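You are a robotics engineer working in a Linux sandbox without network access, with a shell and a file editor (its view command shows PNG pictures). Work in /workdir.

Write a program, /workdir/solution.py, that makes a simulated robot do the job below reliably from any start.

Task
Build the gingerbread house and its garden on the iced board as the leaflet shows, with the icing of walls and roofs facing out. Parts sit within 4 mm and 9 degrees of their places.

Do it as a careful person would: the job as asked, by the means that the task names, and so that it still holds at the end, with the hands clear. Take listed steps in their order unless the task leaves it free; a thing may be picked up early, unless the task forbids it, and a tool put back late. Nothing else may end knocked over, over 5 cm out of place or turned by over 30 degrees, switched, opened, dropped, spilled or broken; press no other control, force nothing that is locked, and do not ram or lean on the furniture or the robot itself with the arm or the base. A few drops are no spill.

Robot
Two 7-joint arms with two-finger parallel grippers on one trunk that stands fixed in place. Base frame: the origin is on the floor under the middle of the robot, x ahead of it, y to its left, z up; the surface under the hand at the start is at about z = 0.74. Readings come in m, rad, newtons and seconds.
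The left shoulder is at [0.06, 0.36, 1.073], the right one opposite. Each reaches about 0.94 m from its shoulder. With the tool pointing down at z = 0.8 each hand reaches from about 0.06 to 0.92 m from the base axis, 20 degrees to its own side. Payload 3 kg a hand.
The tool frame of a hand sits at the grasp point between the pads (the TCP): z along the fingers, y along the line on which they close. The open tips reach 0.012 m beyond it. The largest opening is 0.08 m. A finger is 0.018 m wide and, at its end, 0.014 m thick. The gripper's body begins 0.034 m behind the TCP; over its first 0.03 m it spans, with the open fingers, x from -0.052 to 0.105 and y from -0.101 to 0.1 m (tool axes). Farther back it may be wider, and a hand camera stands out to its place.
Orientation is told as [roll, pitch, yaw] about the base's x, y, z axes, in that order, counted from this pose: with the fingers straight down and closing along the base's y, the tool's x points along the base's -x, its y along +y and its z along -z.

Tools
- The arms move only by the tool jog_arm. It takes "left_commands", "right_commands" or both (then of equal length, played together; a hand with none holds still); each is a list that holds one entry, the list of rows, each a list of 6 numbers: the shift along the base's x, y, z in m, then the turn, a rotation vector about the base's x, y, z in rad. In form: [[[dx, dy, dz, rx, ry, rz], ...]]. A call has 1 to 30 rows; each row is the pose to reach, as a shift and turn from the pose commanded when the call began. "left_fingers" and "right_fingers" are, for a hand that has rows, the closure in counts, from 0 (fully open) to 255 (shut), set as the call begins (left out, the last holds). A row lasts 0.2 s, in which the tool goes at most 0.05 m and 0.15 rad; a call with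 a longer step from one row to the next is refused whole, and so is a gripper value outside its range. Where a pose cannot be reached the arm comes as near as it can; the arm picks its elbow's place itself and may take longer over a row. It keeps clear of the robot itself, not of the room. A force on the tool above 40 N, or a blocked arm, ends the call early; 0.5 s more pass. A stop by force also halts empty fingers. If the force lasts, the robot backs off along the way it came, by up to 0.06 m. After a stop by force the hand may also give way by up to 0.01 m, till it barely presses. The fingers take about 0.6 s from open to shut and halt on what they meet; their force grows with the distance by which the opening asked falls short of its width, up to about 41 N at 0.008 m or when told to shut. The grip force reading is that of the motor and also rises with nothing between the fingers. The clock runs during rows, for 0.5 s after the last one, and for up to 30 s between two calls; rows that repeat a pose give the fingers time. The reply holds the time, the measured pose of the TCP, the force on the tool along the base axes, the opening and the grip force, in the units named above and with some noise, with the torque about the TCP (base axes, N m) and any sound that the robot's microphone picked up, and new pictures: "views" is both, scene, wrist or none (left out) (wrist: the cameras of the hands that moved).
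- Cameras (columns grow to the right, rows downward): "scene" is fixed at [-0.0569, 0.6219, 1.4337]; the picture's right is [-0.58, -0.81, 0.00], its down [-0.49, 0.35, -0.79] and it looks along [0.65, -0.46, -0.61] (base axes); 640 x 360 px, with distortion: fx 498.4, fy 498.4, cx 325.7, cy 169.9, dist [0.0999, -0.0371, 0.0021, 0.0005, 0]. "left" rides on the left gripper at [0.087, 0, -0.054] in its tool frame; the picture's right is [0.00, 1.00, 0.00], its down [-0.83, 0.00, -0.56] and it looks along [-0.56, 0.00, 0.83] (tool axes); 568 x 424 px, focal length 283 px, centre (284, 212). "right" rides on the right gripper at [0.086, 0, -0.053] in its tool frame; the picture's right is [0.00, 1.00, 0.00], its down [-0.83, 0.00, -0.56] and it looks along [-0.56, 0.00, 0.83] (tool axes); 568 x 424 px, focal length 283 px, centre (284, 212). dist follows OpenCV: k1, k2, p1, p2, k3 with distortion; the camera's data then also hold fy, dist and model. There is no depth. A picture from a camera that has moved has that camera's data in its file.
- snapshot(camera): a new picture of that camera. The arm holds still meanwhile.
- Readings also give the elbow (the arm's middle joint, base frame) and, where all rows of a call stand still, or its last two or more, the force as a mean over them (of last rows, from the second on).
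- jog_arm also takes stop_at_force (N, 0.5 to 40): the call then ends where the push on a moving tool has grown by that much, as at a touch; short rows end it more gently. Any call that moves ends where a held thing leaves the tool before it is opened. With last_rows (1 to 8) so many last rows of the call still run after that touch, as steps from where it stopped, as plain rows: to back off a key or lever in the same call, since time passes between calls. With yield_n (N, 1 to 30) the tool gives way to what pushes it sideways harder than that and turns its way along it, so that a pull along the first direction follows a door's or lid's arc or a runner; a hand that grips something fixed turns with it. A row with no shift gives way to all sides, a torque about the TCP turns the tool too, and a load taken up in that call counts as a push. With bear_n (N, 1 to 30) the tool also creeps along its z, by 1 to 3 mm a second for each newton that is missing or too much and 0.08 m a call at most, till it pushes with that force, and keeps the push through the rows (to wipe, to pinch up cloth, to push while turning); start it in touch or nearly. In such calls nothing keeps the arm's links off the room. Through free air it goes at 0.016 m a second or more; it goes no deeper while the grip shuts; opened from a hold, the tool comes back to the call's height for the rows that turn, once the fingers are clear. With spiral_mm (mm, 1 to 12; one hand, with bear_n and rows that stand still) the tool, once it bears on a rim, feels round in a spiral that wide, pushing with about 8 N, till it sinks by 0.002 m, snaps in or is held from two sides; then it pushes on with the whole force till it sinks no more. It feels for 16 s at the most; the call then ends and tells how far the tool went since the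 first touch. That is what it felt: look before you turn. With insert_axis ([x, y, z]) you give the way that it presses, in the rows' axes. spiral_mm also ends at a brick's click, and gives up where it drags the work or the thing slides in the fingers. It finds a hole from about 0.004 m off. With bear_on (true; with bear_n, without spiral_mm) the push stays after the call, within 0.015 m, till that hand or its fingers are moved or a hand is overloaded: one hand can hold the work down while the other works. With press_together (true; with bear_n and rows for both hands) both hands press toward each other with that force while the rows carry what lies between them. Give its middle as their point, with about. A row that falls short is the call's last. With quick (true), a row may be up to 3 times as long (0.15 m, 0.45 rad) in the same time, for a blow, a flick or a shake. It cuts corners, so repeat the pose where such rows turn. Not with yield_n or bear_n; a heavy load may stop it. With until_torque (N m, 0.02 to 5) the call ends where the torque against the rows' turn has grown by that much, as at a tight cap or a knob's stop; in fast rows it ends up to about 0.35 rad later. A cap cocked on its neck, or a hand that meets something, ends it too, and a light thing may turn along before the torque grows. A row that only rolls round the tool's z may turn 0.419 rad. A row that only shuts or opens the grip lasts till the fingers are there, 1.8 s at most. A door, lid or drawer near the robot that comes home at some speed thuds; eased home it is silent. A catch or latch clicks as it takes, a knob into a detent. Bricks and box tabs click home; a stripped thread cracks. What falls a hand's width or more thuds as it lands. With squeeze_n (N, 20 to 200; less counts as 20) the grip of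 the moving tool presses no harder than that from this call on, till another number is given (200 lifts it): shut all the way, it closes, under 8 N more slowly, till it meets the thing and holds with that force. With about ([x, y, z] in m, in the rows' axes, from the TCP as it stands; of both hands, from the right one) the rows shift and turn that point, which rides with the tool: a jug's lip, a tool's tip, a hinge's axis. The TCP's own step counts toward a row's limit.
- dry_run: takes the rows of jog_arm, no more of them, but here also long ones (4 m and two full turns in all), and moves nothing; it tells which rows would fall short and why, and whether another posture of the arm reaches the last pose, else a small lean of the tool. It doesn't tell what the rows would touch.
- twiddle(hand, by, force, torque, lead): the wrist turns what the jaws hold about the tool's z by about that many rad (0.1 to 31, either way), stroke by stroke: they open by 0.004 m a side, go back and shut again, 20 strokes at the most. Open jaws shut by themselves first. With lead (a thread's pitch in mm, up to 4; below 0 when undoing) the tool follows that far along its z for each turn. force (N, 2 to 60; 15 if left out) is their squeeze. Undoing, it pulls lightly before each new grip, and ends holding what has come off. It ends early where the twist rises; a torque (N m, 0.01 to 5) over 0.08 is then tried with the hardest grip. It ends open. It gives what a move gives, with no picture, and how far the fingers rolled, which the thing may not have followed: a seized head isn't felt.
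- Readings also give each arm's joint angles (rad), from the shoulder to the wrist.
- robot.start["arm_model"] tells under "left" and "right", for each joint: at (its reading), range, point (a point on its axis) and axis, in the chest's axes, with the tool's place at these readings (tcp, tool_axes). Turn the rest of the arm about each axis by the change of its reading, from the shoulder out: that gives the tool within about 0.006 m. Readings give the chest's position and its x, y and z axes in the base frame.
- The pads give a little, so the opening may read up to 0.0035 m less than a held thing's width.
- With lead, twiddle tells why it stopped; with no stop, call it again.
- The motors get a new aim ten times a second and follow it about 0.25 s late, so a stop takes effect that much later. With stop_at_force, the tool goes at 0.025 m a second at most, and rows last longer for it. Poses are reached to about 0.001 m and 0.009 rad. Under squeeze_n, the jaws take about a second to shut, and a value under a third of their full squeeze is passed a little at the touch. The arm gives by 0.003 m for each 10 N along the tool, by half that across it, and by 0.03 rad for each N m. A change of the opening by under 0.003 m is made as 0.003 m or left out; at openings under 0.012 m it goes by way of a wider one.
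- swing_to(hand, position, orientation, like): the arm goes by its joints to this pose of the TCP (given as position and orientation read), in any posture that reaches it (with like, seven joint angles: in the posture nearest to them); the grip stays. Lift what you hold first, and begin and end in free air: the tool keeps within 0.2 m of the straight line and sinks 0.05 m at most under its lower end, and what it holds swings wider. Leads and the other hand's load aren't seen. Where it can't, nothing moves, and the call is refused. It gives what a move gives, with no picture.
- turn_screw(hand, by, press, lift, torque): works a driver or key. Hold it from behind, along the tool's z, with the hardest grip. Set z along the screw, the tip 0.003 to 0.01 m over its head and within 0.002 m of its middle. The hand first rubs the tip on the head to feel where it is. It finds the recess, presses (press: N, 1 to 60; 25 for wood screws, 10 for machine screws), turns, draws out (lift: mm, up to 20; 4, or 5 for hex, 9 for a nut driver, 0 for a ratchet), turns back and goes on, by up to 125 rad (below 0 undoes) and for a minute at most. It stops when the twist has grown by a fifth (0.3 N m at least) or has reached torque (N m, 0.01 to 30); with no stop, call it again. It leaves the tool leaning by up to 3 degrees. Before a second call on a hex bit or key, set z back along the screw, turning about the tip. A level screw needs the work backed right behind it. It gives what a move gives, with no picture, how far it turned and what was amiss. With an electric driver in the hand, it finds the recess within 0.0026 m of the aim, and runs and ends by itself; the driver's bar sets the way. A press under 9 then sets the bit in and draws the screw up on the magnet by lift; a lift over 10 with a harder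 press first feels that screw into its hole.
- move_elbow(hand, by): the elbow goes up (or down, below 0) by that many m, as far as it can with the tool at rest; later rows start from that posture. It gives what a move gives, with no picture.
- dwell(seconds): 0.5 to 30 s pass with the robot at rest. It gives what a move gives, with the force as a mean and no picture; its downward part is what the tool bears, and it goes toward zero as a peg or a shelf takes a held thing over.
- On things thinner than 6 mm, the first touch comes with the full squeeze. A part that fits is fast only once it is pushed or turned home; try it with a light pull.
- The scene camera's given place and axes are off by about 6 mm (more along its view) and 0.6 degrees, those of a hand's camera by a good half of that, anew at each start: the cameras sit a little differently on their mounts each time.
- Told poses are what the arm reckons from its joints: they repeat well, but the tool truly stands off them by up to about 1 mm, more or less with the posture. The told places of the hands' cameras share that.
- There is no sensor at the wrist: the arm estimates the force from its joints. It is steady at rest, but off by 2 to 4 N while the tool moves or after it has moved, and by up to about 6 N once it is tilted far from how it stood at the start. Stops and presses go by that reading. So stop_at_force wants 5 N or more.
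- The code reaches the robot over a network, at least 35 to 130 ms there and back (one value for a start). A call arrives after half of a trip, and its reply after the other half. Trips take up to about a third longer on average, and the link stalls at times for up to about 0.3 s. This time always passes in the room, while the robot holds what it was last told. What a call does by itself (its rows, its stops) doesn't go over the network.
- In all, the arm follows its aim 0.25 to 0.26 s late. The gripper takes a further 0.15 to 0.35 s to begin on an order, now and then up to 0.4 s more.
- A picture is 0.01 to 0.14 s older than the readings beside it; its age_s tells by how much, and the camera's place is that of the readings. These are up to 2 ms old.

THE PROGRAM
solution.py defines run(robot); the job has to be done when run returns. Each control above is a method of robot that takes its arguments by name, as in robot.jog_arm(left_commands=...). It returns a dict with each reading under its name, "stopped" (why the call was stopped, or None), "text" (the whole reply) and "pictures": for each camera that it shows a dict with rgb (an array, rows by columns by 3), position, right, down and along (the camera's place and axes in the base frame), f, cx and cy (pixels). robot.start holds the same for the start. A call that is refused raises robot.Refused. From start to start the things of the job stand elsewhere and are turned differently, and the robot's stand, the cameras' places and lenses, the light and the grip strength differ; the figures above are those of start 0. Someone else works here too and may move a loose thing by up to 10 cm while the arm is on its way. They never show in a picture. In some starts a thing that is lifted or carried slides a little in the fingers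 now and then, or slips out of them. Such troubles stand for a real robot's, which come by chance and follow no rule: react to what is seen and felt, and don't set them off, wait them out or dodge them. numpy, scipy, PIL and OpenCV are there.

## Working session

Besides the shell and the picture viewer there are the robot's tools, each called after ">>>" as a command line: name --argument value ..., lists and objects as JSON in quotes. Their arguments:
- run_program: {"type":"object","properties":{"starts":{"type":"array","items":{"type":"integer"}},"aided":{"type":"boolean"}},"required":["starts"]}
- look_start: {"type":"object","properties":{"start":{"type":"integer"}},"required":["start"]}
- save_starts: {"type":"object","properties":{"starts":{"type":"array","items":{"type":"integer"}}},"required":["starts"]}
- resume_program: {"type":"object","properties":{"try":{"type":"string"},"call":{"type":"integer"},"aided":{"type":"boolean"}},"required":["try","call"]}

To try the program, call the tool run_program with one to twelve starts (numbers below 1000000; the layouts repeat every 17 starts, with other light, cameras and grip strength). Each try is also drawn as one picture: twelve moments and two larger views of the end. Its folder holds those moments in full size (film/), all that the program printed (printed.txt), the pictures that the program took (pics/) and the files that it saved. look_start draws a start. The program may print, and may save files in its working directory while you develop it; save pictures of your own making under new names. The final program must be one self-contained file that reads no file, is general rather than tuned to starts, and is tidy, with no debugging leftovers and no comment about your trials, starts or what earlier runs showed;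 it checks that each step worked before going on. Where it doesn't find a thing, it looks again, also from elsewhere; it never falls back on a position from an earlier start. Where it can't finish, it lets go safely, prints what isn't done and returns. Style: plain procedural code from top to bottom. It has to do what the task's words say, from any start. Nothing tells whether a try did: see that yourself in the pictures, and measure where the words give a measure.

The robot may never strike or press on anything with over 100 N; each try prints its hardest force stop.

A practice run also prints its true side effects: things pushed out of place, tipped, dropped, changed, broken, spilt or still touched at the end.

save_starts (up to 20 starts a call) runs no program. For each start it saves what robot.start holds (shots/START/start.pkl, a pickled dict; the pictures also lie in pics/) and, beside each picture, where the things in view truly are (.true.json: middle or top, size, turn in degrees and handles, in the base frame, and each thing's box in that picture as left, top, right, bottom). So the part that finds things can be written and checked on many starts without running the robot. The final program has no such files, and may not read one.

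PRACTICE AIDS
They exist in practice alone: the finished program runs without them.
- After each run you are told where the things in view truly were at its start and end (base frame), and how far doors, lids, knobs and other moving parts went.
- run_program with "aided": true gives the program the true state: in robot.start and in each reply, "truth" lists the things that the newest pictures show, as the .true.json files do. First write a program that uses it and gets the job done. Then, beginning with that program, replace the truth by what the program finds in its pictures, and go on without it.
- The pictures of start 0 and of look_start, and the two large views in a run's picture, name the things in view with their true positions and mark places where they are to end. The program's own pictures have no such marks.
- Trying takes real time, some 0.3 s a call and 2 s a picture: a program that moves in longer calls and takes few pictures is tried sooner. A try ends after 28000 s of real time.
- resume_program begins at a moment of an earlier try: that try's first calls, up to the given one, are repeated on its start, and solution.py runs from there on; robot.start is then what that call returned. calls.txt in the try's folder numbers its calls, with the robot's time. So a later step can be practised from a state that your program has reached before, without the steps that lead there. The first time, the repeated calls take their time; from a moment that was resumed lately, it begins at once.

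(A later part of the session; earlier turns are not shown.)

```bash
cd /workdir && cat src/j_work.py
```

```text
# ---------------------------------------------------------------------------------------------------
# Taking, passing and placing a part
# ---------------------------------------------------------------------------------------------------

ABOVE_MOUTH = 3 * MM              # where a part stops for a last look before it goes in
ABOVE_SEAT = 0.6 * MM             # where it is let go: a part that is pressed down springs over
PRESSED = 1 * MM                  # but a fir that hangs by its points would be dragged along by the opening fingers
THIN = 7 * MM                     # a grip narrower than this is on a plate's faces
STIFFNESS = 13.5 / MM             # newtons by which a part is squeezed thinner, unless it is held by its faces
FEEL = np.array([(0, 0), (0, 1), (0, -1), (1, 0), (-1, 0), (0, 0), (1, 1), (-1, -1), (1, -1), (-1, 1),
                 (0, 2), (0, -2), (2, 0), (-2, 0)]) * 0.9 * MM


def viewpoints_on(job, hold, shape, keep_off):
    """The free hand's viewpoints on the hold's stop, from another side than the camera of the hand that works there."""
    hand, stop = OTHER[hold.hand], hold.stop
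    tool = stop.pose @ hold.grip
    target = carry(stop.pose, shape["middle"]) + stop.up * stop.rise / 2
    cameras = cameras_around(target, np.array([0.19, 0.24, 0.3, 0.38]))
    own = unit(target - (tool @ job.lens[hold.hand])[:3, 3])
    cost = 1.5 * (cameras.along @ own) ** 2 + 1.5 * np.abs(np.log(cameras.distance / 0.19)) + 0.1 * np.abs(cameras.roll)
    cost += np.abs(cameras.dip - 35 * DEG) + shape["plate"] * (1 - np.abs(cameras.along @ stop.pose[:3, 1]))
    wrist = link_balls(job.arms[hold.hand], hold.joints[None])[0, -1]
    cost += 4 * np.maximum(SIDE[hand] * (wrist[1] - cameras.poses[:, 1, 3]), 0)
    points = carry(shifted(stop.pose, stop.up * (stop.rise + ABOVE_MOUTH)), shape["skin"][::7])
    points = np.vstack([points, points - stop.up * stop.rise])
    blockers = [(thing["shape"]["faces"], thing["pose"]) for thing in parts_near(job, target, 0.2)]
    blockers.append(([face for box in hand_boxes(hold.width) for face in box_faces(box)], shifted(tool, stop.up * stop.rise)))
    own_room = gather(job.table, room_taken(job, hold, shape))
    return viewpoints(job, hand, cameras, cost, points, blockers, [own_room, *keep_off])


def places_to_show(job, part, hold):
    """The hold itself and then, for a plate held by its faces, the same grip at some heights over its stop."""
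    yield hold
    for height in (0.05, 0.09, 0.13) if hold.width < THIN else ():
        above = make_stop(shifted(hold.stop.pose, height * UP), 0, RELEASE)
        yield from holds_at(job, hold.hand, [hold], [above], surroundings(job, [part]), 2 * MM).values()


def watch(job, part, hold, before=()):
    """Aims the free hand's camera at the hold's stop, or over it if the part would be hidden there.

    While other holds come before that one, the hand rather waits than takes a poor viewpoint."""
    hand, shape, poor = OTHER[hold.hand], part["shape"], []
    keep_off = [gather(job.table, room_taken(job, each, shape)) for each in (hold, *before)]
    for shown in places_to_show(job, part, hold):
        choices = viewpoints_on(job, shown, shape, keep_off)
        poor = poor or choices
        if aim_camera(job, hand, [each for each in choices if each.hidden < (0.6 if hold.width < THIN else 0.85)]):
            break
    else:
        shown = not before and aim_camera(job, hand, poor) and hold
    job.watching = shown and SimpleNamespace(hand=hand, aim=job.aim[hand], pose=hold.stop.pose,
                                             shown=None if shown is hold else shown.stop.pose)
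    if not (job.watching or park(job, hand)):
        raise Blocked(f"the {hand} hand cannot make way")


def is_watching(job, hold):
    now = job.watching
    return (now and now.hand == OTHER[hold.hand] and gap_between(now.pose, hold.stop.pose)[0] < 0.01
            and gap_between(now.aim, job.aim[now.hand])[0] < 0.01)


def is_hidden(part, view):
    return pixel_index(view, carry(part["pose"], part["shape"]["skin"]))[1].mean() < 0.3


def swung_poses(job, shape, pose, tool, views):
    """By its colour, the poses to which a held part has most likely swung between the pads."""
    moves = np.tile(np.eye(4), (4000, 1, 1))
    moves[:, :3, :3] = Rotation.from_euler("y", job.random.uniform(-np.pi, np.pi, (len(moves), 1))).as_matrix()
    moves[:, [0, 2], 3] = job.random.normal(0, 7 * MM, (len(moves), 2))
    poses = tool @ moves @ inverse(tool) @ pose
    return distinct(shape, poses, colour_score(shape, poses, views, 80, 0.7)[0], 5, 5 * MM)


def fit_held(job, hand, views):
    """Fits the part that the hand holds. It may have slid and turned between the pads.

    The hand's own camera sees a plate edge on. That view alone can't tell how far it has slid."""
    part, shape = job.held[hand], job.held[hand]["shape"]
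    if job.width[hand] > THIN:
        squeezed = min(grip_force(job, hand), SQUEEZE) / STIFFNESS
        shape = squashed(shape, inverse(job.in_hand[hand]), 1 - squeezed / job.width[hand])
    tool = shifted(tool_pose(job, hand), job.sag[hand])
    play = 1 if job.width[hand] < THIN else 3
    spread = np.array([4 * MM, play * 0.3 * MM, 4 * MM, play * 0.005, 0.07, play * 0.005])
    pose, views = tool @ job.in_hand[hand], [in_scene(job, view, [part]) for view in views]
    blind = job.width[hand] < THIN and is_hidden(part, views[1])
    fit = tracked_fit(job, shape, pose, views, spread, tool, 0 if blind else 20)
    if fit.sureness < LIKELY and not blind:
        swung = max((tracked_fit(job, shape, start, views, spread, tool, 4)
                     for start in swung_poses(job, shape, pose, tool, views)), key=lambda each: each.sureness * each.merit)
        fit = swung if swung.sureness > SURE and swung.merit > fit.merit else fit
    if is_doubtful(fit):
        raise Trouble(f"the {part['kind']} is not seen well in the {hand} hand")
    part["pose"], job.in_hand[hand] = fit.pose, inverse(tool) @ fit.pose


def both_views(job, hand):
    return [on_board(job, take_view(job, each)) for each in (hand, OTHER[hand])]


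def measure_held(job, hand):
    """Sees with both cameras where the held part is against the board."""
    views = both_views(job, hand)
    job.sag[hand] = views[0]["sag"]
    fit_held(job, hand, views)


def measure_at(job, part, hold):
    """Measures the held part over the hold's stop. If it is hidden there, it is first held up to the watching hand."""
    hand, hover = hold.hand, shifted(hold.stop.pose, hold.stop.lift)
    if not is_watching(job, hold):
        watch(job, part, hold)
    shown = job.watching.shown if job.watching else None
    if shown is not None and try_travel(job, hand, shown @ inverse(job.in_hand[hand])):
        measure_held(job, hand)
        travel(job, hand, hover @ inverse(job.in_hand[hand]))
    measure_held(job, hand)


def sees_load(job, hand):
    """Looks at the held part, wherever the hand is. Gives whether it was seen."""
    part = job.held[hand]
    try:
        measure_at(job, part, SimpleNamespace(hand=hand, grip=inverse(job.in_hand[hand]), width=job.width[hand], cost=0,
                                              joints=joint_angles(job, hand), stop=make_stop(part["pose"], 0, RELEASE)))
    except Trouble as trouble:
        print(trouble)
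        return False
    return True


def squeeze(job, hand, shape, width, least):
    """Closes the fingers on a part of about that width. Gives the opening at which they hold it, or 0.

    Only a plate's faces bear the whole squeeze. Elsewhere the fingers go just far enough to press lightly."""
    if width < THIN:
        return set_opening(job, hand, 0)
    under, enough = (2 * MM, 2) if "soft" in shape else (3.5 * MM, 4)
    for opening in np.arange(width - under, least - under, -3.2 * MM):
        set_opening(job, hand, opening)
        if grip_force(job, hand) > enough:
            return job.reading[hand + "_opening"]
    return 0


def close_on(job, part, hold, tool):
    """Comes in along the fingers, with care, and shuts them on the part."""
    hand = hold.hand
    stopped = follow(job, hand, [tool @ shift(z=-35 * MM), tool @ shift(z=-15 * MM)], 5 * MM, stop_at_force=TOUCH)
    stopped = stopped or follow(job, hand, [tool], 2 * MM, stop_at_force=TOUCH)
    if stopped and gap_between(job.aim[hand], tool)[0] < 4 * MM:
        stopped = follow(job, hand, [job.aim[hand] @ shift(z=-0.7 * MM)], 2 * MM)
    if not stopped:
        low, high = hold.width + np.array((-20, 20) if hasattr(hold, "rough") else (-7.5, 2.5)) * MM
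        low = max(low, 2.5 * MM)
        if low < squeeze(job, hand, part["shape"], hold.width, low) < high:
            short = (inverse(tool_pose(job, hand)) @ tool)[:3, 3] * (1, 0, 1)
            job.held[hand], job.width[hand], job.sag[hand] = part, hold.width, np.zeros(3)
            job.in_hand[hand] = shifted(inverse(hold.grip), short)
            return
        stopped = f"the fingers shut to {job.reading[hand + '_opening'] / MM:.0f} mm"
        set_opening(job, hand, hold.width + SPARE)
    follow(job, hand, [tool @ shift(z=-STAND_OFF)], 10 * MM)
    raise Trouble(f"the {hand} hand did not get hold of the {part['kind']}: {stopped}")


def approach(job, hold, pose):
    """Takes the hand to where it waits before it grips the part at this pose, with the fingers just wide enough."""
    spare = hold.stop.spare if hasattr(hold, "stop") else SPARE
    travel(job, hold.hand, pose @ hold.grip @ shift(z=-STAND_OFF), min(hold.width + spare, FULL_OPENING))


def seen_change(job, part, hand):
    """How the resting part truly lies against its known pose, as the hand sees it from close by.

    If the view speaks against that pose, it is trouble. But not for a second time, when a look all round has found
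    the part there again."""
    shape, views = part["shape"], [in_scene(job, take_view(job, hand), [part])]
    spread = np.array([2 * MM, 2 * MM, 0.5 * MM, 0.015, 0.015, 0.03])
    fit = tracked_fit(job, shape, part["pose"], views, spread, shift(*middle_of(part)), 6)
    if is_doubtful(fit) or misfit(shape, fit.pose, part["pose"])[0] > 5 * MM:
        if np.linalg.norm(part.get("doubted", 0) - middle_of(part)) < 2 * MM:
            return np.eye(4)
        part["doubted"] = middle_of(part)
        raise Trouble(f"the {part['kind']} is not seen where it was")
    change = fit.pose @ inverse(part["pose"])
    return shift(*carry(change, middle_of(part)) - middle_of(part)) if is_round(shape) else change


def take(job, part, hold):
    """Looks at the resting part, grips it and lifts it."""
    hand, stop = hold.hand, hold.stop
    change = seen_change(job, part, hand)
    part["pose"] = change @ part["pose"]
    close_on(job, part, hold, change @ stop.pose @ hold.grip)
    stopped = follow(job, hand, [shifted(job.aim[hand], stop.lift)], 5 * MM, stop_at_force=2 * TOUCH)
    if stopped:
        let_go(job, hand, RELEASE)
        raise Trouble(f"the {part['kind']} is stuck: {stopped}")


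def let_go(job, hand, spare):
    """Opens the fingers a little, and draws them back."""
    job.held[hand] = None
    set_opening(job, hand, job.width[hand] + spare)
    follow(job, hand, [job.aim[hand] @ shift(z=-STAND_OFF)], 8 * MM)


def set_down(job, hand):
    """Lowers the held part onto a free spot of the table, however it hangs in the fingers, and lets go."""
    if not job.held[OTHER[hand]]:
        park(job, OTHER[hand])
    any(try_travel(job, hand, shifted(tool, HOVER * UP)) for tool in laying_poses(job, hand))
    part, tips = job.held[hand], carry(job.aim[hand], box_corners(hand_boxes(job.width[hand] + SPARE)))
    height = min(lowest_corner(part["shape"], part["pose"][None])[0], tips[:, 2].min() - 1 * MM) - job.table
    follow(job, hand, [shifted(job.aim[hand], (1 * MM - height) * UP)], 2 * MM, stop_at_force=TOUCH)
    let_go(job, hand, SPARE)


def hand_over(job, part, giver, taker, meeting):
    """Passes the part from the giving hand to the taker's hold."""
    park(job, taker.hand)
    travel(job, giver, meeting @ inverse(job.in_hand[giver]))
    approach(job, taker, meeting)
    job.sag[giver] = np.zeros(3)
    fit_held(job, giver, [take_view(job, hand) for hand in (giver, taker.hand)])
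    if not hands_fit_together(SimpleNamespace(grip=inverse(job.in_hand[giver]), width=job.width[giver]), taker):
        raise Trouble(f"the {part['kind']} has slid in the {giver} hand")
    close_on(job, part, taker, part["pose"] @ taker.grip)
    let_go(job, giver, SPARE)
    park(job, giver)


def bring_to(job, hand, pose):
    """The tool's pose that brings the held part to this pose. The hand first turns, if that is worth it."""
    part = job.held[hand]
    pose = nearest_twin(part["shape"], part["pose"], pose)
    if gap_between(pose, part["pose"])[1] * part["shape"]["radius"] > 0.4 * MM:
        turned = frame(pose[:3, :3], part["pose"][:3, 3] + 1 * MM * UP) @ inverse(job.in_hand[hand])
        follow(job, hand, [turned], 5 * MM)
    return frame(job.aim[hand][:3, :3], tool_pose(job, hand)[:3, 3] + pose[:3, 3] - part["pose"][:3, 3])


def put(job, part, hold):
    """Carries the part to the hold's stop, sets it in by sight and touch, and lets go."""
    hand, stop, shape = hold.hand, hold.stop, part["shape"]
    travel(job, hand, shifted(stop.pose, stop.lift) @ inverse(job.in_hand[hand]))
    measure_at(job, part, hold)
    around, drop = surroundings(job, [part]), stop.up * (stop.rise + ABOVE_MOUTH)
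    short = -PRESSED if "pointed" in shape and hold.width > THIN else ABOVE_SEAT
    for count, feel in enumerate(FEEL @ turn(z=-heading_of(stop.pose))[:2, :3]):
        if count % 5 == 2:
            measure_at(job, part, hold)
        if stop_clearance(around, stop.pose @ inverse(job.in_hand[hand]), hold.width, stop) < -1 * MM:
            raise Trouble(f"the {part['kind']} has slid too far in the {hand} hand")
        mouth = shifted(stop.pose, drop + feel)
        for _ in range(3):
            follow(job, hand, [bring_to(job, hand, mouth)], 4 * MM, stop_at_force=TOUCH)
            measure_held(job, hand)
            if corner_gap(shape, part["pose"], mouth) < 2 * MM:
                break
        above = bring_to(job, hand, mouth)
        if follow(job, hand, [above, shifted(above, short * stop.up - drop)], 2 * MM, stop_at_force=TOUCH):
            follow(job, hand, [shifted(job.aim[hand], short * UP)], 2 * MM)
        measure_held(job, hand)
        if corner_gap(shape, part["pose"], stop.pose) < 3.5 * MM:
            roomy = stop_clearance(around, job.aim[hand], hold.width, make_stop(stop.pose, 0, SPARE)) > 2.5 * MM
            let_go(job, hand, SPARE if roomy else RELEASE)
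            part["pose"] = stop.rest @ inverse(stop.pose) @ part["pose"]
            return
        follow(job, hand, [shifted(above, 2 * MM * stop.up)], 5 * MM, stop_at_force=2 * TOUCH)
    job.doubts.append(stop.pose[:3, 3])
    raise Trouble(f"the {part['kind']} does not go in")


def corner_gap(shape, pose, goal):
    """The farthest that any corner of the part is from where it should be."""
    corners = [carry(each, shape["corners"]) for each in (pose, nearest_twin(shape, pose, goal))]
    return np.linalg.norm(corners[0] - corners[1], axis=1).max()


def check_placed(job, part, hand):
    """Sees how the part that was just let go has come to rest, and whether its neighbours have stayed."""
    views = both_views(job, hand)
    if part["shape"]["plate"] and is_hidden(part, in_scene(job, views[1], [part])):
        views = look_around(job, middle_of(part), ((-60, 40), (0, 50))) or views
    fit = tracked_fit(job, part["shape"], part["pose"], [in_scene(job, view, [part]) for view in views],
                      np.repeat([2 * MM, 0.04], 3), shift(*middle_of(part)), 8)
    if is_doubtful(fit):
        raise Trouble(f"the {part['kind']} has not stayed where it was let go")
    part["pose"] = settled(job, part["shape"], fit.pose)
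    glance_over(job, views)


def move_part(job, part, plan):
    """Makes one leg of the part's way. Holds and viewpoints that led to trouble are noted as setbacks."""
    hand = plan.first.hand
    try:
        if not job.held[hand]:
            for each in HANDS:
                if is_twisted(job, each):
                    park(job, each)
            approach(job, plan.first, plan.first.stop.pose)
            if plan.last:
                watch(job, part, plan.last, [plan.first])
            elif not park(job, OTHER[hand]):
                raise Blocked(f"the {OTHER[hand]} hand cannot make way")
            take(job, part, plan.first)
        if plan.last:
            put(job, part, plan.last)
            check_placed(job, part, hand)
        elif hasattr(plan.first, "rough"):
            set_down(job, hand)
        else:
            hand_over(job, part, hand, plan.taker, plan.meeting)
    except Trouble:
        job.setbacks[hand] += [hold.stop.pose @ hold.grip for hold in (plan.first, plan.last) if hasattr(hold, "stop")]
        job.setbacks[OTHER[hand]].append(job.aim[OTHER[hand]])
        job.watching = None
        raise


def push(job, part, plan):
    """Slides the part along the table with a finger."""
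    hand = plan.hand
    park(job, OTHER[hand])
    travel(job, hand, plan.start @ shift(z=-STAND_OFF), plan.opening)
    follow(job, hand, [plan.start, shifted(plan.start, plan.stroke)], 3 * MM, stop_at_force=TOUCH)
    follow(job, hand, [shifted(job.aim[hand], -0.1 * plan.stroke) @ shift(z=-STAND_OFF)], 8 * MM)
    part["pose"] = shifted(part["pose"], plan.stroke)
    return True
```

```bash
cd /workdir && cat src/d_arm.py
```

```text
# ---------------------------------------------------------------------------------------------------
# The arms: their shape, their reach and their moves
# ---------------------------------------------------------------------------------------------------

FULL_OPENING = 80 * MM
SQUEEZE = 20                      # newtons; gingerbread cracks in a harder grip
TOUCH = 7                         # newtons at which a careful move stops
FINGERS_DOWN = np.diag([-1.0, 1.0, -1.0])
PALM = np.array([[(-23, -103, -50), (23, 103, -33)], [(-35, -106, -105), (35, 106, -50)],
                 [(-53, -23, -94), (-30, 23, -42)], [(66, -24, -64), (105, 24, -41)], [(66, -24, -90), (115, 24, -60)],
                 [(30, -12, -115), (90, 12, -66)], [(-50, -50, -250), (50, 50, -105)]]) * MM
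FINGER = np.array([[(-9, 0, -10), (9, 14.5, 10.5)], [(-10.5, 0, -22), (10.5, 21, -10)],
                   [(-10.5, 0, -36), (10.5, 27, -22)]]) * MM
LINK_RADIUS = 68 * MM
UPPER_RADIUS = 115 * MM           # of the upper arm and the shoulder
HANDS_APART = 9 * MM              # what a travelling hand keeps from the other one
OUT_OF_REACH = "out of reach"
ROUTES = [(room * MM, back, rise, draw) for room, back in ((18, 0), (18, 0.06), (8, 0), (8, 0.04))
          for rise in (0, 0.02, 0.04, 0.06, 0.09, 0.12, 0.16, 0.2, 0.26) for draw in (0, 0.3)]
PARKS = [(0.55, 0.2, 0.3), (0.45, 0.3, 0.34), (0.42, 0.04, 0.3), (0.3, 0.4, 0.38)]
SIDESTEPS = np.array([(0, 0.25, 0.05), (0, 0.15, 0), (0.08, 0.1, 0.05), (-0.1, 0.1, 0.1), (0, 0, 0.1), (0, 0.06, 0)])
BOX_CORNERS = np.indices((2, 2, 2)).reshape(3, -1).T


class Dropped(Trouble):
    """The held part has left the fingers."""


def hand_boxes(opening):
    finger = FINGER + (0, min(opening, FULL_OPENING) / 2, 0)
    return np.concatenate([finger, np.sort(finger * (1, -1, 1), axis=1), PALM])


def box_corners(boxes):
    return boxes[:, BOX_CORNERS, [0, 1, 2]].reshape(-1, 3)


def box_points(boxes, spacing):
    grids = [np.stack(np.meshgrid(*[np.linspace(a, b, int((b - a) / spacing) + 2) for a, b in box.T]), -1)
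             for box in boxes]
    return np.vstack([grid[np.isclose(grid[..., None, :], box).any((-1, -2))] for grid, box in zip(grids, boxes)])


def tool_pose(job, hand):
    rotation = Rotation.from_euler("xyz", job.reading[hand + "_orientation"]).as_matrix()
    return frame(rotation @ FINGERS_DOWN, job.reading[hand + "_position"] + job.bias[hand])


def grip_force(job, hand):
    return job.reading[hand + "_grasp_force"]


def joint_angles(job, hand):
    return np.array(job.reading[hand + "_joint angles"])


def plain_posture(joints):
    """The same posture of the arm, with the shoulder turned back if it has swung over."""
    if abs(joints[2]) < np.pi / 2:
        return joints
    return np.r_[joints[0] - np.pi * np.sign(joints[0]), -joints[1], joints[2] - np.pi * np.sign(joints[2]), joints[3:]]


def forward(arm, joints):
    """For rows of joint angles: the tool's poses, and a point on each joint's axis with that axis."""
    moved = np.tile(np.eye(4), (len(joints), 1, 1))
    points, axes = np.zeros((2, len(joints), 7, 3))
    for k, (point, axis) in enumerate(zip(arm["points"], arm["axes"])):
        points[:, k] = moved[:, :3, :3] @ point + moved[:, :3, 3]
        axes[:, k] = moved[:, :3, :3] @ axis
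        angle = (joints[:, k] - arm["at"][k])[:, None, None]
        cross = np.cross(np.eye(3), axis)
        step = np.tile(np.eye(4), (len(joints), 1, 1))
        step[:, :3, :3] += np.sin(angle) * cross + (1 - np.cos(angle)) * (cross @ cross)
        step[:, :3, 3] = point - step[:, :3, :3] @ point
        moved = moved @ step
    return moved @ arm["tool"], points, axes


def read_arm(start, hand):
    model = start["arm_model"][hand]
    chest = frame(np.array(start["chest axes"]).T, start["chest position"])
    ranges = np.array(model["range"])
    limits = ranges + (0.1, -0.1)
    limits[3, 0], limits[5, 0] = 0.66, 0.2     # short of the stretched elbow and the stretched wrist
    return dict(at=np.array(model["at"]), limits=limits, ranges=ranges, points=carry(chest, np.array(model["point"])),
                axes=unit(np.array(model["axis"]) @ chest[:3, :3].T),
                tool=chest @ frame(Rotation.from_matrix(np.array(model["tool_axes"]).T).as_matrix(), model["tcp"]))


def solve_joints(arm, poses, joints=None, bounds="limits"):
    """Joint angles for each of the poses, and a cost of that posture: infinite where there is none."""
    low, high = arm[bounds].T
    if not len(poses):
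        return np.zeros((0, 7)), np.zeros(0)
    if joints is None:
        wrist = poses[:, :3, 3] - 0.2 * poses[:, :3, 2] - arm["points"][0]
        swing = -np.arctan2(wrist[:, 1], wrist[:, 0])
        upright = poses[:, :3, :3] @ FINGERS_DOWN
        roll = np.arctan2(upright[:, 1, 0] - upright[:, 0, 1], upright[:, 0, 0] + upright[:, 1, 1]) + swing
        middle = (low[6] + high[6]) / 2
        joints = np.tile([0, 0.4, 0, 1.8, 0, 1.0, 0], (len(poses), 1))
        joints[:, 0], joints[:, 6] = swing, (roll - middle + np.pi) % (2 * np.pi) - np.pi + middle
    joints = np.clip(joints, low, high)
    ease = np.array([1, 1, 0.25, 1, 1, 1, 1])
    solved, active = np.zeros(len(poses), bool), np.arange(len(poses))
    for _ in range(30):
        tools, points, axes = forward(arm, joints[active])
        miss = np.c_[(poses[active, :3, 3] - tools[:, :3, 3]) * 3, rotation_vector(poses[active] @ inverse(tools))]
        done = np.linalg.norm(miss, axis=1) < 0.003
        solved[active[done]] = True
        effect = np.concatenate([np.cross(axes, tools[:, None, :3, 3] - points) * 3, axes], 2)[~done]
        active, miss = active[~done], miss[~done]
        if not len(active):
            break
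        weighted = effect * ease[:, None]
        step = (weighted @ np.linalg.solve(np.swapaxes(effect, 1, 2) @ weighted + 0.002 * np.eye(6),
                                           miss[..., None]))[..., 0]
        step /= np.maximum(np.abs(step).max(1, keepdims=True) / 0.4, 1)
        joints[active] = np.clip(joints[active] + step, low, high)
    room = np.minimum(joints - low, high - joints)
    cost = np.sum(np.maximum(1 - room / 0.4, 0) ** 2, 1) + 0.15 * (joints[:, 2] ** 2 + joints[:, 4] ** 2)
    return joints, np.where(solved, cost, np.inf)


def link_balls(arm, joints):
    """For rows of joint angles, the middles of balls that cover the forearm and the wrist."""
    _, points, _ = forward(arm, joints)
    forearm = [points[:, 3] + (points[:, 5] - points[:, 3]) * share for share in np.linspace(0, 1, 6)]
    return np.stack(forearm + [points[:, 6]], 1)


def surroundings(job, without=(), other_than=None):
    """What a hand has to keep clear of: points with a margin each, and the big flat things.

    Where the hand is named, that includes the other arm. While a part is missing, it includes all the room
    in which that part could stand."""
    things = [thing for thing in standing_things(job) if not among(thing, without)]
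    groups = [(carry(thing["pose"], thing["shape"]["skin"]), thing.get("margin", 0)) for thing in things]
    if other_than:
        other = OTHER[other_than]
        groups += hand_points(tool_pose(job, other), job.reading[other + "_opening"], HANDS_APART)
        forearm = link_balls(job.arms[other], joint_angles(job, other)[None])[0]
        groups += [(forearm, LINK_RADIUS), (np.linspace(job.arms[other]["points"][1], forearm[0], 4)[:3], UPPER_RADIUS)]
        if job.held[other]:
            groups.append((carry(job.held[other]["pose"], job.held[other]["shape"]["skin"]), 3 * MM))
    floor = job.table + UNSEEN_HEIGHT * bool(missing_parts(job))
    return gather(floor, groups, [thing for thing in things if thing["shape"]["radius"] > 0.15])


@cache
def hand_skin(millimetres):
    """Points on the fingers and points on the palm, for an opening in whole millimetres."""
    boxes = hand_boxes(millimetres * MM)
    return box_points(boxes[:6], 7 * MM), box_points(boxes[6:], 18 * MM)


def hand_points(pose, opening, margin=2 * MM):
    fingers, palm = hand_skin(round(opening / MM))
    return [(carry(pose, fingers), margin), (carry(pose, palm), margin + 10 * MM)]


def gather(table, groups, slabs=()):
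    groups = [(np.full((1, 3), -9.0), 0)] + groups
    return SimpleNamespace(points=np.vstack([points for points, _ in groups]), table=table, slabs=slabs,
                           margins=np.concatenate([np.full(len(points), margin) for points, margin in groups]))


def boxes_clearance(around, pose, boxes, horizon=25 * MM):
    """How far the boxes, given in the frame of the pose, stay from the surroundings, up to the horizon."""
    local = pose[:3, :3].T @ around.points.T - (pose[:3, 3] @ pose[:3, :3])[:, None]
    beyond = np.maximum(boxes[:, 0].min(0)[:, None] - local, local - boxes[:, 1].max(0)[:, None])
    near = np.flatnonzero(beyond.max(0) < horizon + around.margins)
    corners = carry(pose, box_corners(boxes))
    gaps = [horizon, corners[:, 2].min() - around.table]
    gaps += [box_distance(slab["shape"]["box"][None], carry(inverse(slab["pose"]), corners)).min()
             - slab.get("margin", 0) for slab in around.slabs]
    if len(near):
        gaps.append((box_distance(boxes, local[:, near].T) - around.margins[near]).min())
    return min(gaps)


def links_clearance(around, balls):
    gaps = np.linalg.norm(around.points[::4, None] - balls[-3:], axis=2).min(1) - around.margins[::4]
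    wide = around.margins >= LINK_RADIUS
    arms = np.linalg.norm(around.points[wide, None] - balls, axis=2).min(initial=1) - LINK_RADIUS
    return min(gaps.min(), arms, balls[:, 2].min() - around.table) - LINK_RADIUS


def setbacks_at(job, hand, tools, radius):
    """For each pose of the tool, how often things have gone wrong with the hand about there."""
    return sum((np.abs(tools - tool)[:, :3] < (0.35, 0.35, 0.35, radius)).all((1, 2)) for tool in job.setbacks[hand])


def rows_to(job, hand, poses):
    """The poses as rows of a call: shifts and turns from the pose that the hand was last sent to."""
    rows = np.c_[poses[:, :3, 3] - job.aim[hand][:3, 3], rotation_vector(poses @ inverse(job.aim[hand]))]
    for last, row in zip(rows, rows[1:]):
        long_way = row[3:] - 2 * np.pi * unit(row[3:])
        if np.linalg.norm(long_way - last[3:]) < np.linalg.norm(row[3:] - last[3:]):
            row[3:] = long_way
    return rows


def blend(a, b, share):
    rotation = turn(*rotation_vector(b @ inverse(a)) * share) @ a
    return frame(rotation[:3, :3], a[:3, 3] + (b[:3, 3] - a[:3, 3]) * share)


def subdivide(start, poses, step, swing):
    """A path from the start through the poses, in steps no longer than step that turn no more than swing."""
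    path = []
    for a, b in zip([start] + list(poses), poses):
        distance, angle = gap_between(a, b)
        count = int(max(distance / step, angle / swing)) + 1
        path += [blend(a, b, (k + 1) / count) for k in range(count)]


def jog(job, hand, poses, **options):
    """One call of jog_arm. Keeps track of where the hand was sent, and of what it holds."""
    options[hand + "_commands"] = [rows_to(job, hand, poses).tolist()]
    try:
        job.reading = job.robot.jog_arm(squeeze_n=SQUEEZE, **options)
    except job.robot.Refused as refusal:
        raise Blocked(f"a move of the {hand} hand was refused: {refusal}") from None
    now, stopped = tool_pose(job, hand), job.reading["stopped"]
    lag = np.r_[poses[-1][:3, 3] - now[:3, 3], rotation_vector(poses[-1] @ inverse(now))]
    bounds = np.repeat([0.6 * MM, 0.006], 3)
    lag = np.zeros(6) if stopped else np.clip(lag, -bounds, bounds)
    job.aim[hand] = frame((turn(*lag[3:]) @ now)[:3, :3], now[:3, 3] + lag[:3])
    part = job.held[hand]
    if part:
        part["pose"] = shifted(now @ job.in_hand[hand], job.sag[hand])
        if "left the tool" in str(stopped) or job.reading[hand + "_opening"] < 2 * MM or grip_force(job, hand) < 0.7:
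            job.held[hand] = None
            raise Dropped(f"the {part['kind']} slipped out of the {hand} hand")
    return stopped


def follow(job, hand, poses, step, **options):
    """Moves the hand through the poses. Gives why it was stopped, if it was."""
    path = subdivide(job.aim[hand], poses, step, 0.11)
    while len(path):
        turned = np.linalg.norm(rows_to(job, hand, path[:30])[:, 3:], axis=1)
        count = np.argmax(turned > 2.2) if turned.max() > 2.2 else 30
        stopped = jog(job, hand, path[:count], **options)
        if stopped:
            return stopped
        if gap_between(job.aim[hand], path[:count][-1])[0] > 4 * MM or gap_between(job.aim[hand], path[:count][-1])[1] > 0.03:
            return OUT_OF_REACH
        path = path[count:]
    return None


def set_opening(job, hand, opening):
    """Opens the fingers that far, or shuts them on what lies between them, and waits till they are there."""
    counts = int(round(255 * (1 - np.clip(opening / FULL_OPENING, 0, 1))))
    jog(job, hand, job.aim[hand][None], **{hand + "_fingers": counts})
    for _ in range(4):
        before = job.reading[hand + "_opening"]
        if opening and abs(before - opening) < 1.5 * MM:
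            break
        jog(job, hand, job.aim[hand][None])
        if abs(job.reading[hand + "_opening"] - before) < 0.4 * MM:
            break
    return job.reading[hand + "_opening"]


def robot_agrees(job, hand, path):
    """Asks the robot whether it can take the hand along the path."""
    picks = np.unique(np.linspace(len(path) - 1, 0, 30).round().astype(int))
    try:
        reply = job.robot.dry_run(**{hand + "_commands": [rows_to(job, hand, path)[picks].tolist()]})
    except job.robot.Refused:
        return False
    return "fall short" not in reply["text"]


def path_is_clear(job, hand, path, seeds, around, opening, room):
    """Whether the hand, its arm and its load keep that much room along the path. They may have less at its ends."""
    joints, cost = solve_joints(job.arms[hand], path, seeds, "ranges")
    if not np.isfinite(cost[2:]).all():
        return False
    balls, boxes, part = link_balls(job.arms[hand], joints), hand_boxes(opening), job.held[hand]
    tests = [lambda k: boxes_clearance(around, path[k], boxes), lambda k: links_clearance(around, balls[k])]
    if part:
        tests.append(lambda k: boxes_clearance(around, path[k] @ job.in_hand[hand], part["shape"]["box"][None]))
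    along = np.r_[0, np.cumsum(np.linalg.norm(np.diff(path[:, :3, 3], axis=0), axis=1))]
    growth = 300 * room ** 2
    for test in tests:
        needed = np.minimum(test(0) + growth * along, test(-1) + growth * (along[-1] - along))
        needed = np.minimum(needed - 1 * MM, room)
        if test(-1) < -1 * MM or any(test(k) < needed[k] for k in np.argsort(np.abs(along - along[-1] / 2))):
            return False
    return True


def find_route(job, hand, goal, around, opening):
    """Stretches that take the hand to the goal: straight if that is free, else back, up, across and down."""
    arm, start = job.arms[hand], job.aim[hand]
    target, cost = solve_joints(arm, goal[None])
    if not np.isfinite(cost[0]):
        return None
    now = plain_posture(joint_angles(job, hand))
    count = int(max(np.abs(target - now).max() / 0.1, gap_between(start, goal)[0] / 0.02)) + 2
    shares = np.linspace(0, 1, count + 1)[1:]
    joints = now + (target - now) * shares[:, None]
    across = forward(arm, joints)[0]
    across[-1] = goal
    lowest, asked = min(start[2, 3], goal[2, 3]), 0
    for room, back, rise, draw in ROUTES:
        backs = [pose @ shift(z=-back) for pose in (start, goal)]
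        ends = [shifted(pose, max(lowest + rise - pose[2, 3], 0) * (UP + draw * unit(arm["points"][0] - pose[:3, 3])))
                for pose in backs]
        across[:, :3, 3] = ends[0][:3, 3] + (ends[1][:3, 3] - ends[0][:3, 3]) * shares[:, None]
        across[:, :3, 3] += np.outer(np.sin(np.pi * shares), unit(arm["points"][0] - across[count // 2, :3, 3])) * draw / 5
        stretches = [subdivide(start, [backs[0], ends[0]], 15 * MM, 1), across, subdivide(ends[1], [backs[1], goal], 15 * MM, 1)]
        path = np.concatenate([start[None], *stretches])
        seeds = np.concatenate([np.tile(now, (len(stretches[0]) + 1, 1)), joints, np.tile(target, (len(stretches[2]), 1))])
        if asked < 8 and path_is_clear(job, hand, path, seeds, around, opening, room):
            asked += 1
            if robot_agrees(job, hand, path):
                thinned = across[np.unique(np.linspace(count - 1, 0, max(count // 2, 1)).round().astype(int))]
                return [backs[:1], ends[:1], list(thinned), backs[1:], [goal]]
    return None


def try_travel(job, hand, goal, opening=None):
    """Takes the hand to the goal by a clear route, if there is one. Empty fingers narrow before, or widen after."""
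    now = job.reading[hand + "_opening"]
    opening = now if opening is None else opening
    route = find_route(job, hand, goal, surroundings(job, other_than=hand), min(now, opening))
    if route is None:
        return False
    if opening < now - 1 * MM:
        set_opening(job, hand, opening)
    for stretch in route:
        if gap_between(job.aim[hand], stretch[-1])[0] > 1.5 * MM or gap_between(job.aim[hand], stretch[-1])[1] > 0.015:
            stopped = follow(job, hand, stretch, 30 * MM if job.held[hand] else 45 * MM)
            if stopped == OUT_OF_REACH:
                raise Blocked(f"the {hand} hand falls short on its way")
            if stopped:
                job.doubts.append(np.r_[job.aim[hand][:2, 3], job.table + 0.03])
                raise Trouble(f"the {hand} hand was stopped on its way: {stopped}")
    if opening > now + 1 * MM:
        set_opening(job, hand, opening)
    return True


def park(job, hand):
    """Takes the hand to its own side, well above the table. A load stays over the table, and low."""
    shoulder = job.arms[hand]["points"][0]
    goals = [frame(FINGERS_DOWN, (shoulder[0] + ahead, shoulder[1] + SIDE[hand] * out, job.table + height))
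             for ahead, out, height in PARKS]
    if job.held[hand]:
        goals = [frame(rotation, carry(job.board["pose"], np.array([-0.05, SIDE[hand] * out, 0.2])))
                 for rotation in (job.aim[hand][:3, :3], FINGERS_DOWN) for out in (0.2, 0.3)]
    for _ in range(3):
        if any(gap_between(job.aim[hand], goal)[0] < 5 * MM or try_travel(job, hand, goal) for goal in goals):
            if not job.held[hand] and is_twisted(job, hand):
                untwist(job, hand)
            return True
        if not step_aside(job, hand):
            break
    return False


def step_aside(job, hand):
    """Draws the hand straight toward its own side, without turning it. Gives whether there was room for that."""
    around, opening = surroundings(job, other_than=hand), job.reading[hand + "_opening"]
    for way in SIDESTEPS * (1, SIDE[hand], 1):
        path = subdivide(job.aim[hand], [job.aim[hand], shifted(job.aim[hand], way)], 15 * MM, 1)
        seeds = np.tile(joint_angles(job, hand), (len(path), 1))
        if path_is_clear(job, hand, path, seeds, around, opening, 8 * MM) and robot_agrees(job, hand, path):
            return not follow(job, hand, path[-1:], 30 * MM)
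    return False


def is_twisted(job, hand):
    return np.abs(joint_angles(job, hand)[[0, 2, 4]]).max() > 2


def untwist(job, hand):
    """Brings the parked arm back to its usual posture."""
    usual = solve_joints(job.arms[hand], job.aim[hand][None])[0][0]
    try:
        job.reading = job.robot.swing_to(hand=hand, position=list(job.reading[hand + "_position"]),
                                         orientation=list(job.reading[hand + "_orientation"]), like=usual.tolist())
    except job.robot.Refused:
        return
    job.aim[hand] = tool_pose(job, hand)


def travel(job, hand, goal, opening=None):
    """Takes the hand to the goal. The other hand makes way if it has to."""
    if try_travel(job, hand, goal, opening):
        return
    if not job.held[OTHER[hand]] and park(job, OTHER[hand]) and try_travel(job, hand, goal, opening):
        return
    if not (park(job, hand) and try_travel(job, hand, goal, opening)):
        raise Blocked(f"the {hand} hand finds no way")
```

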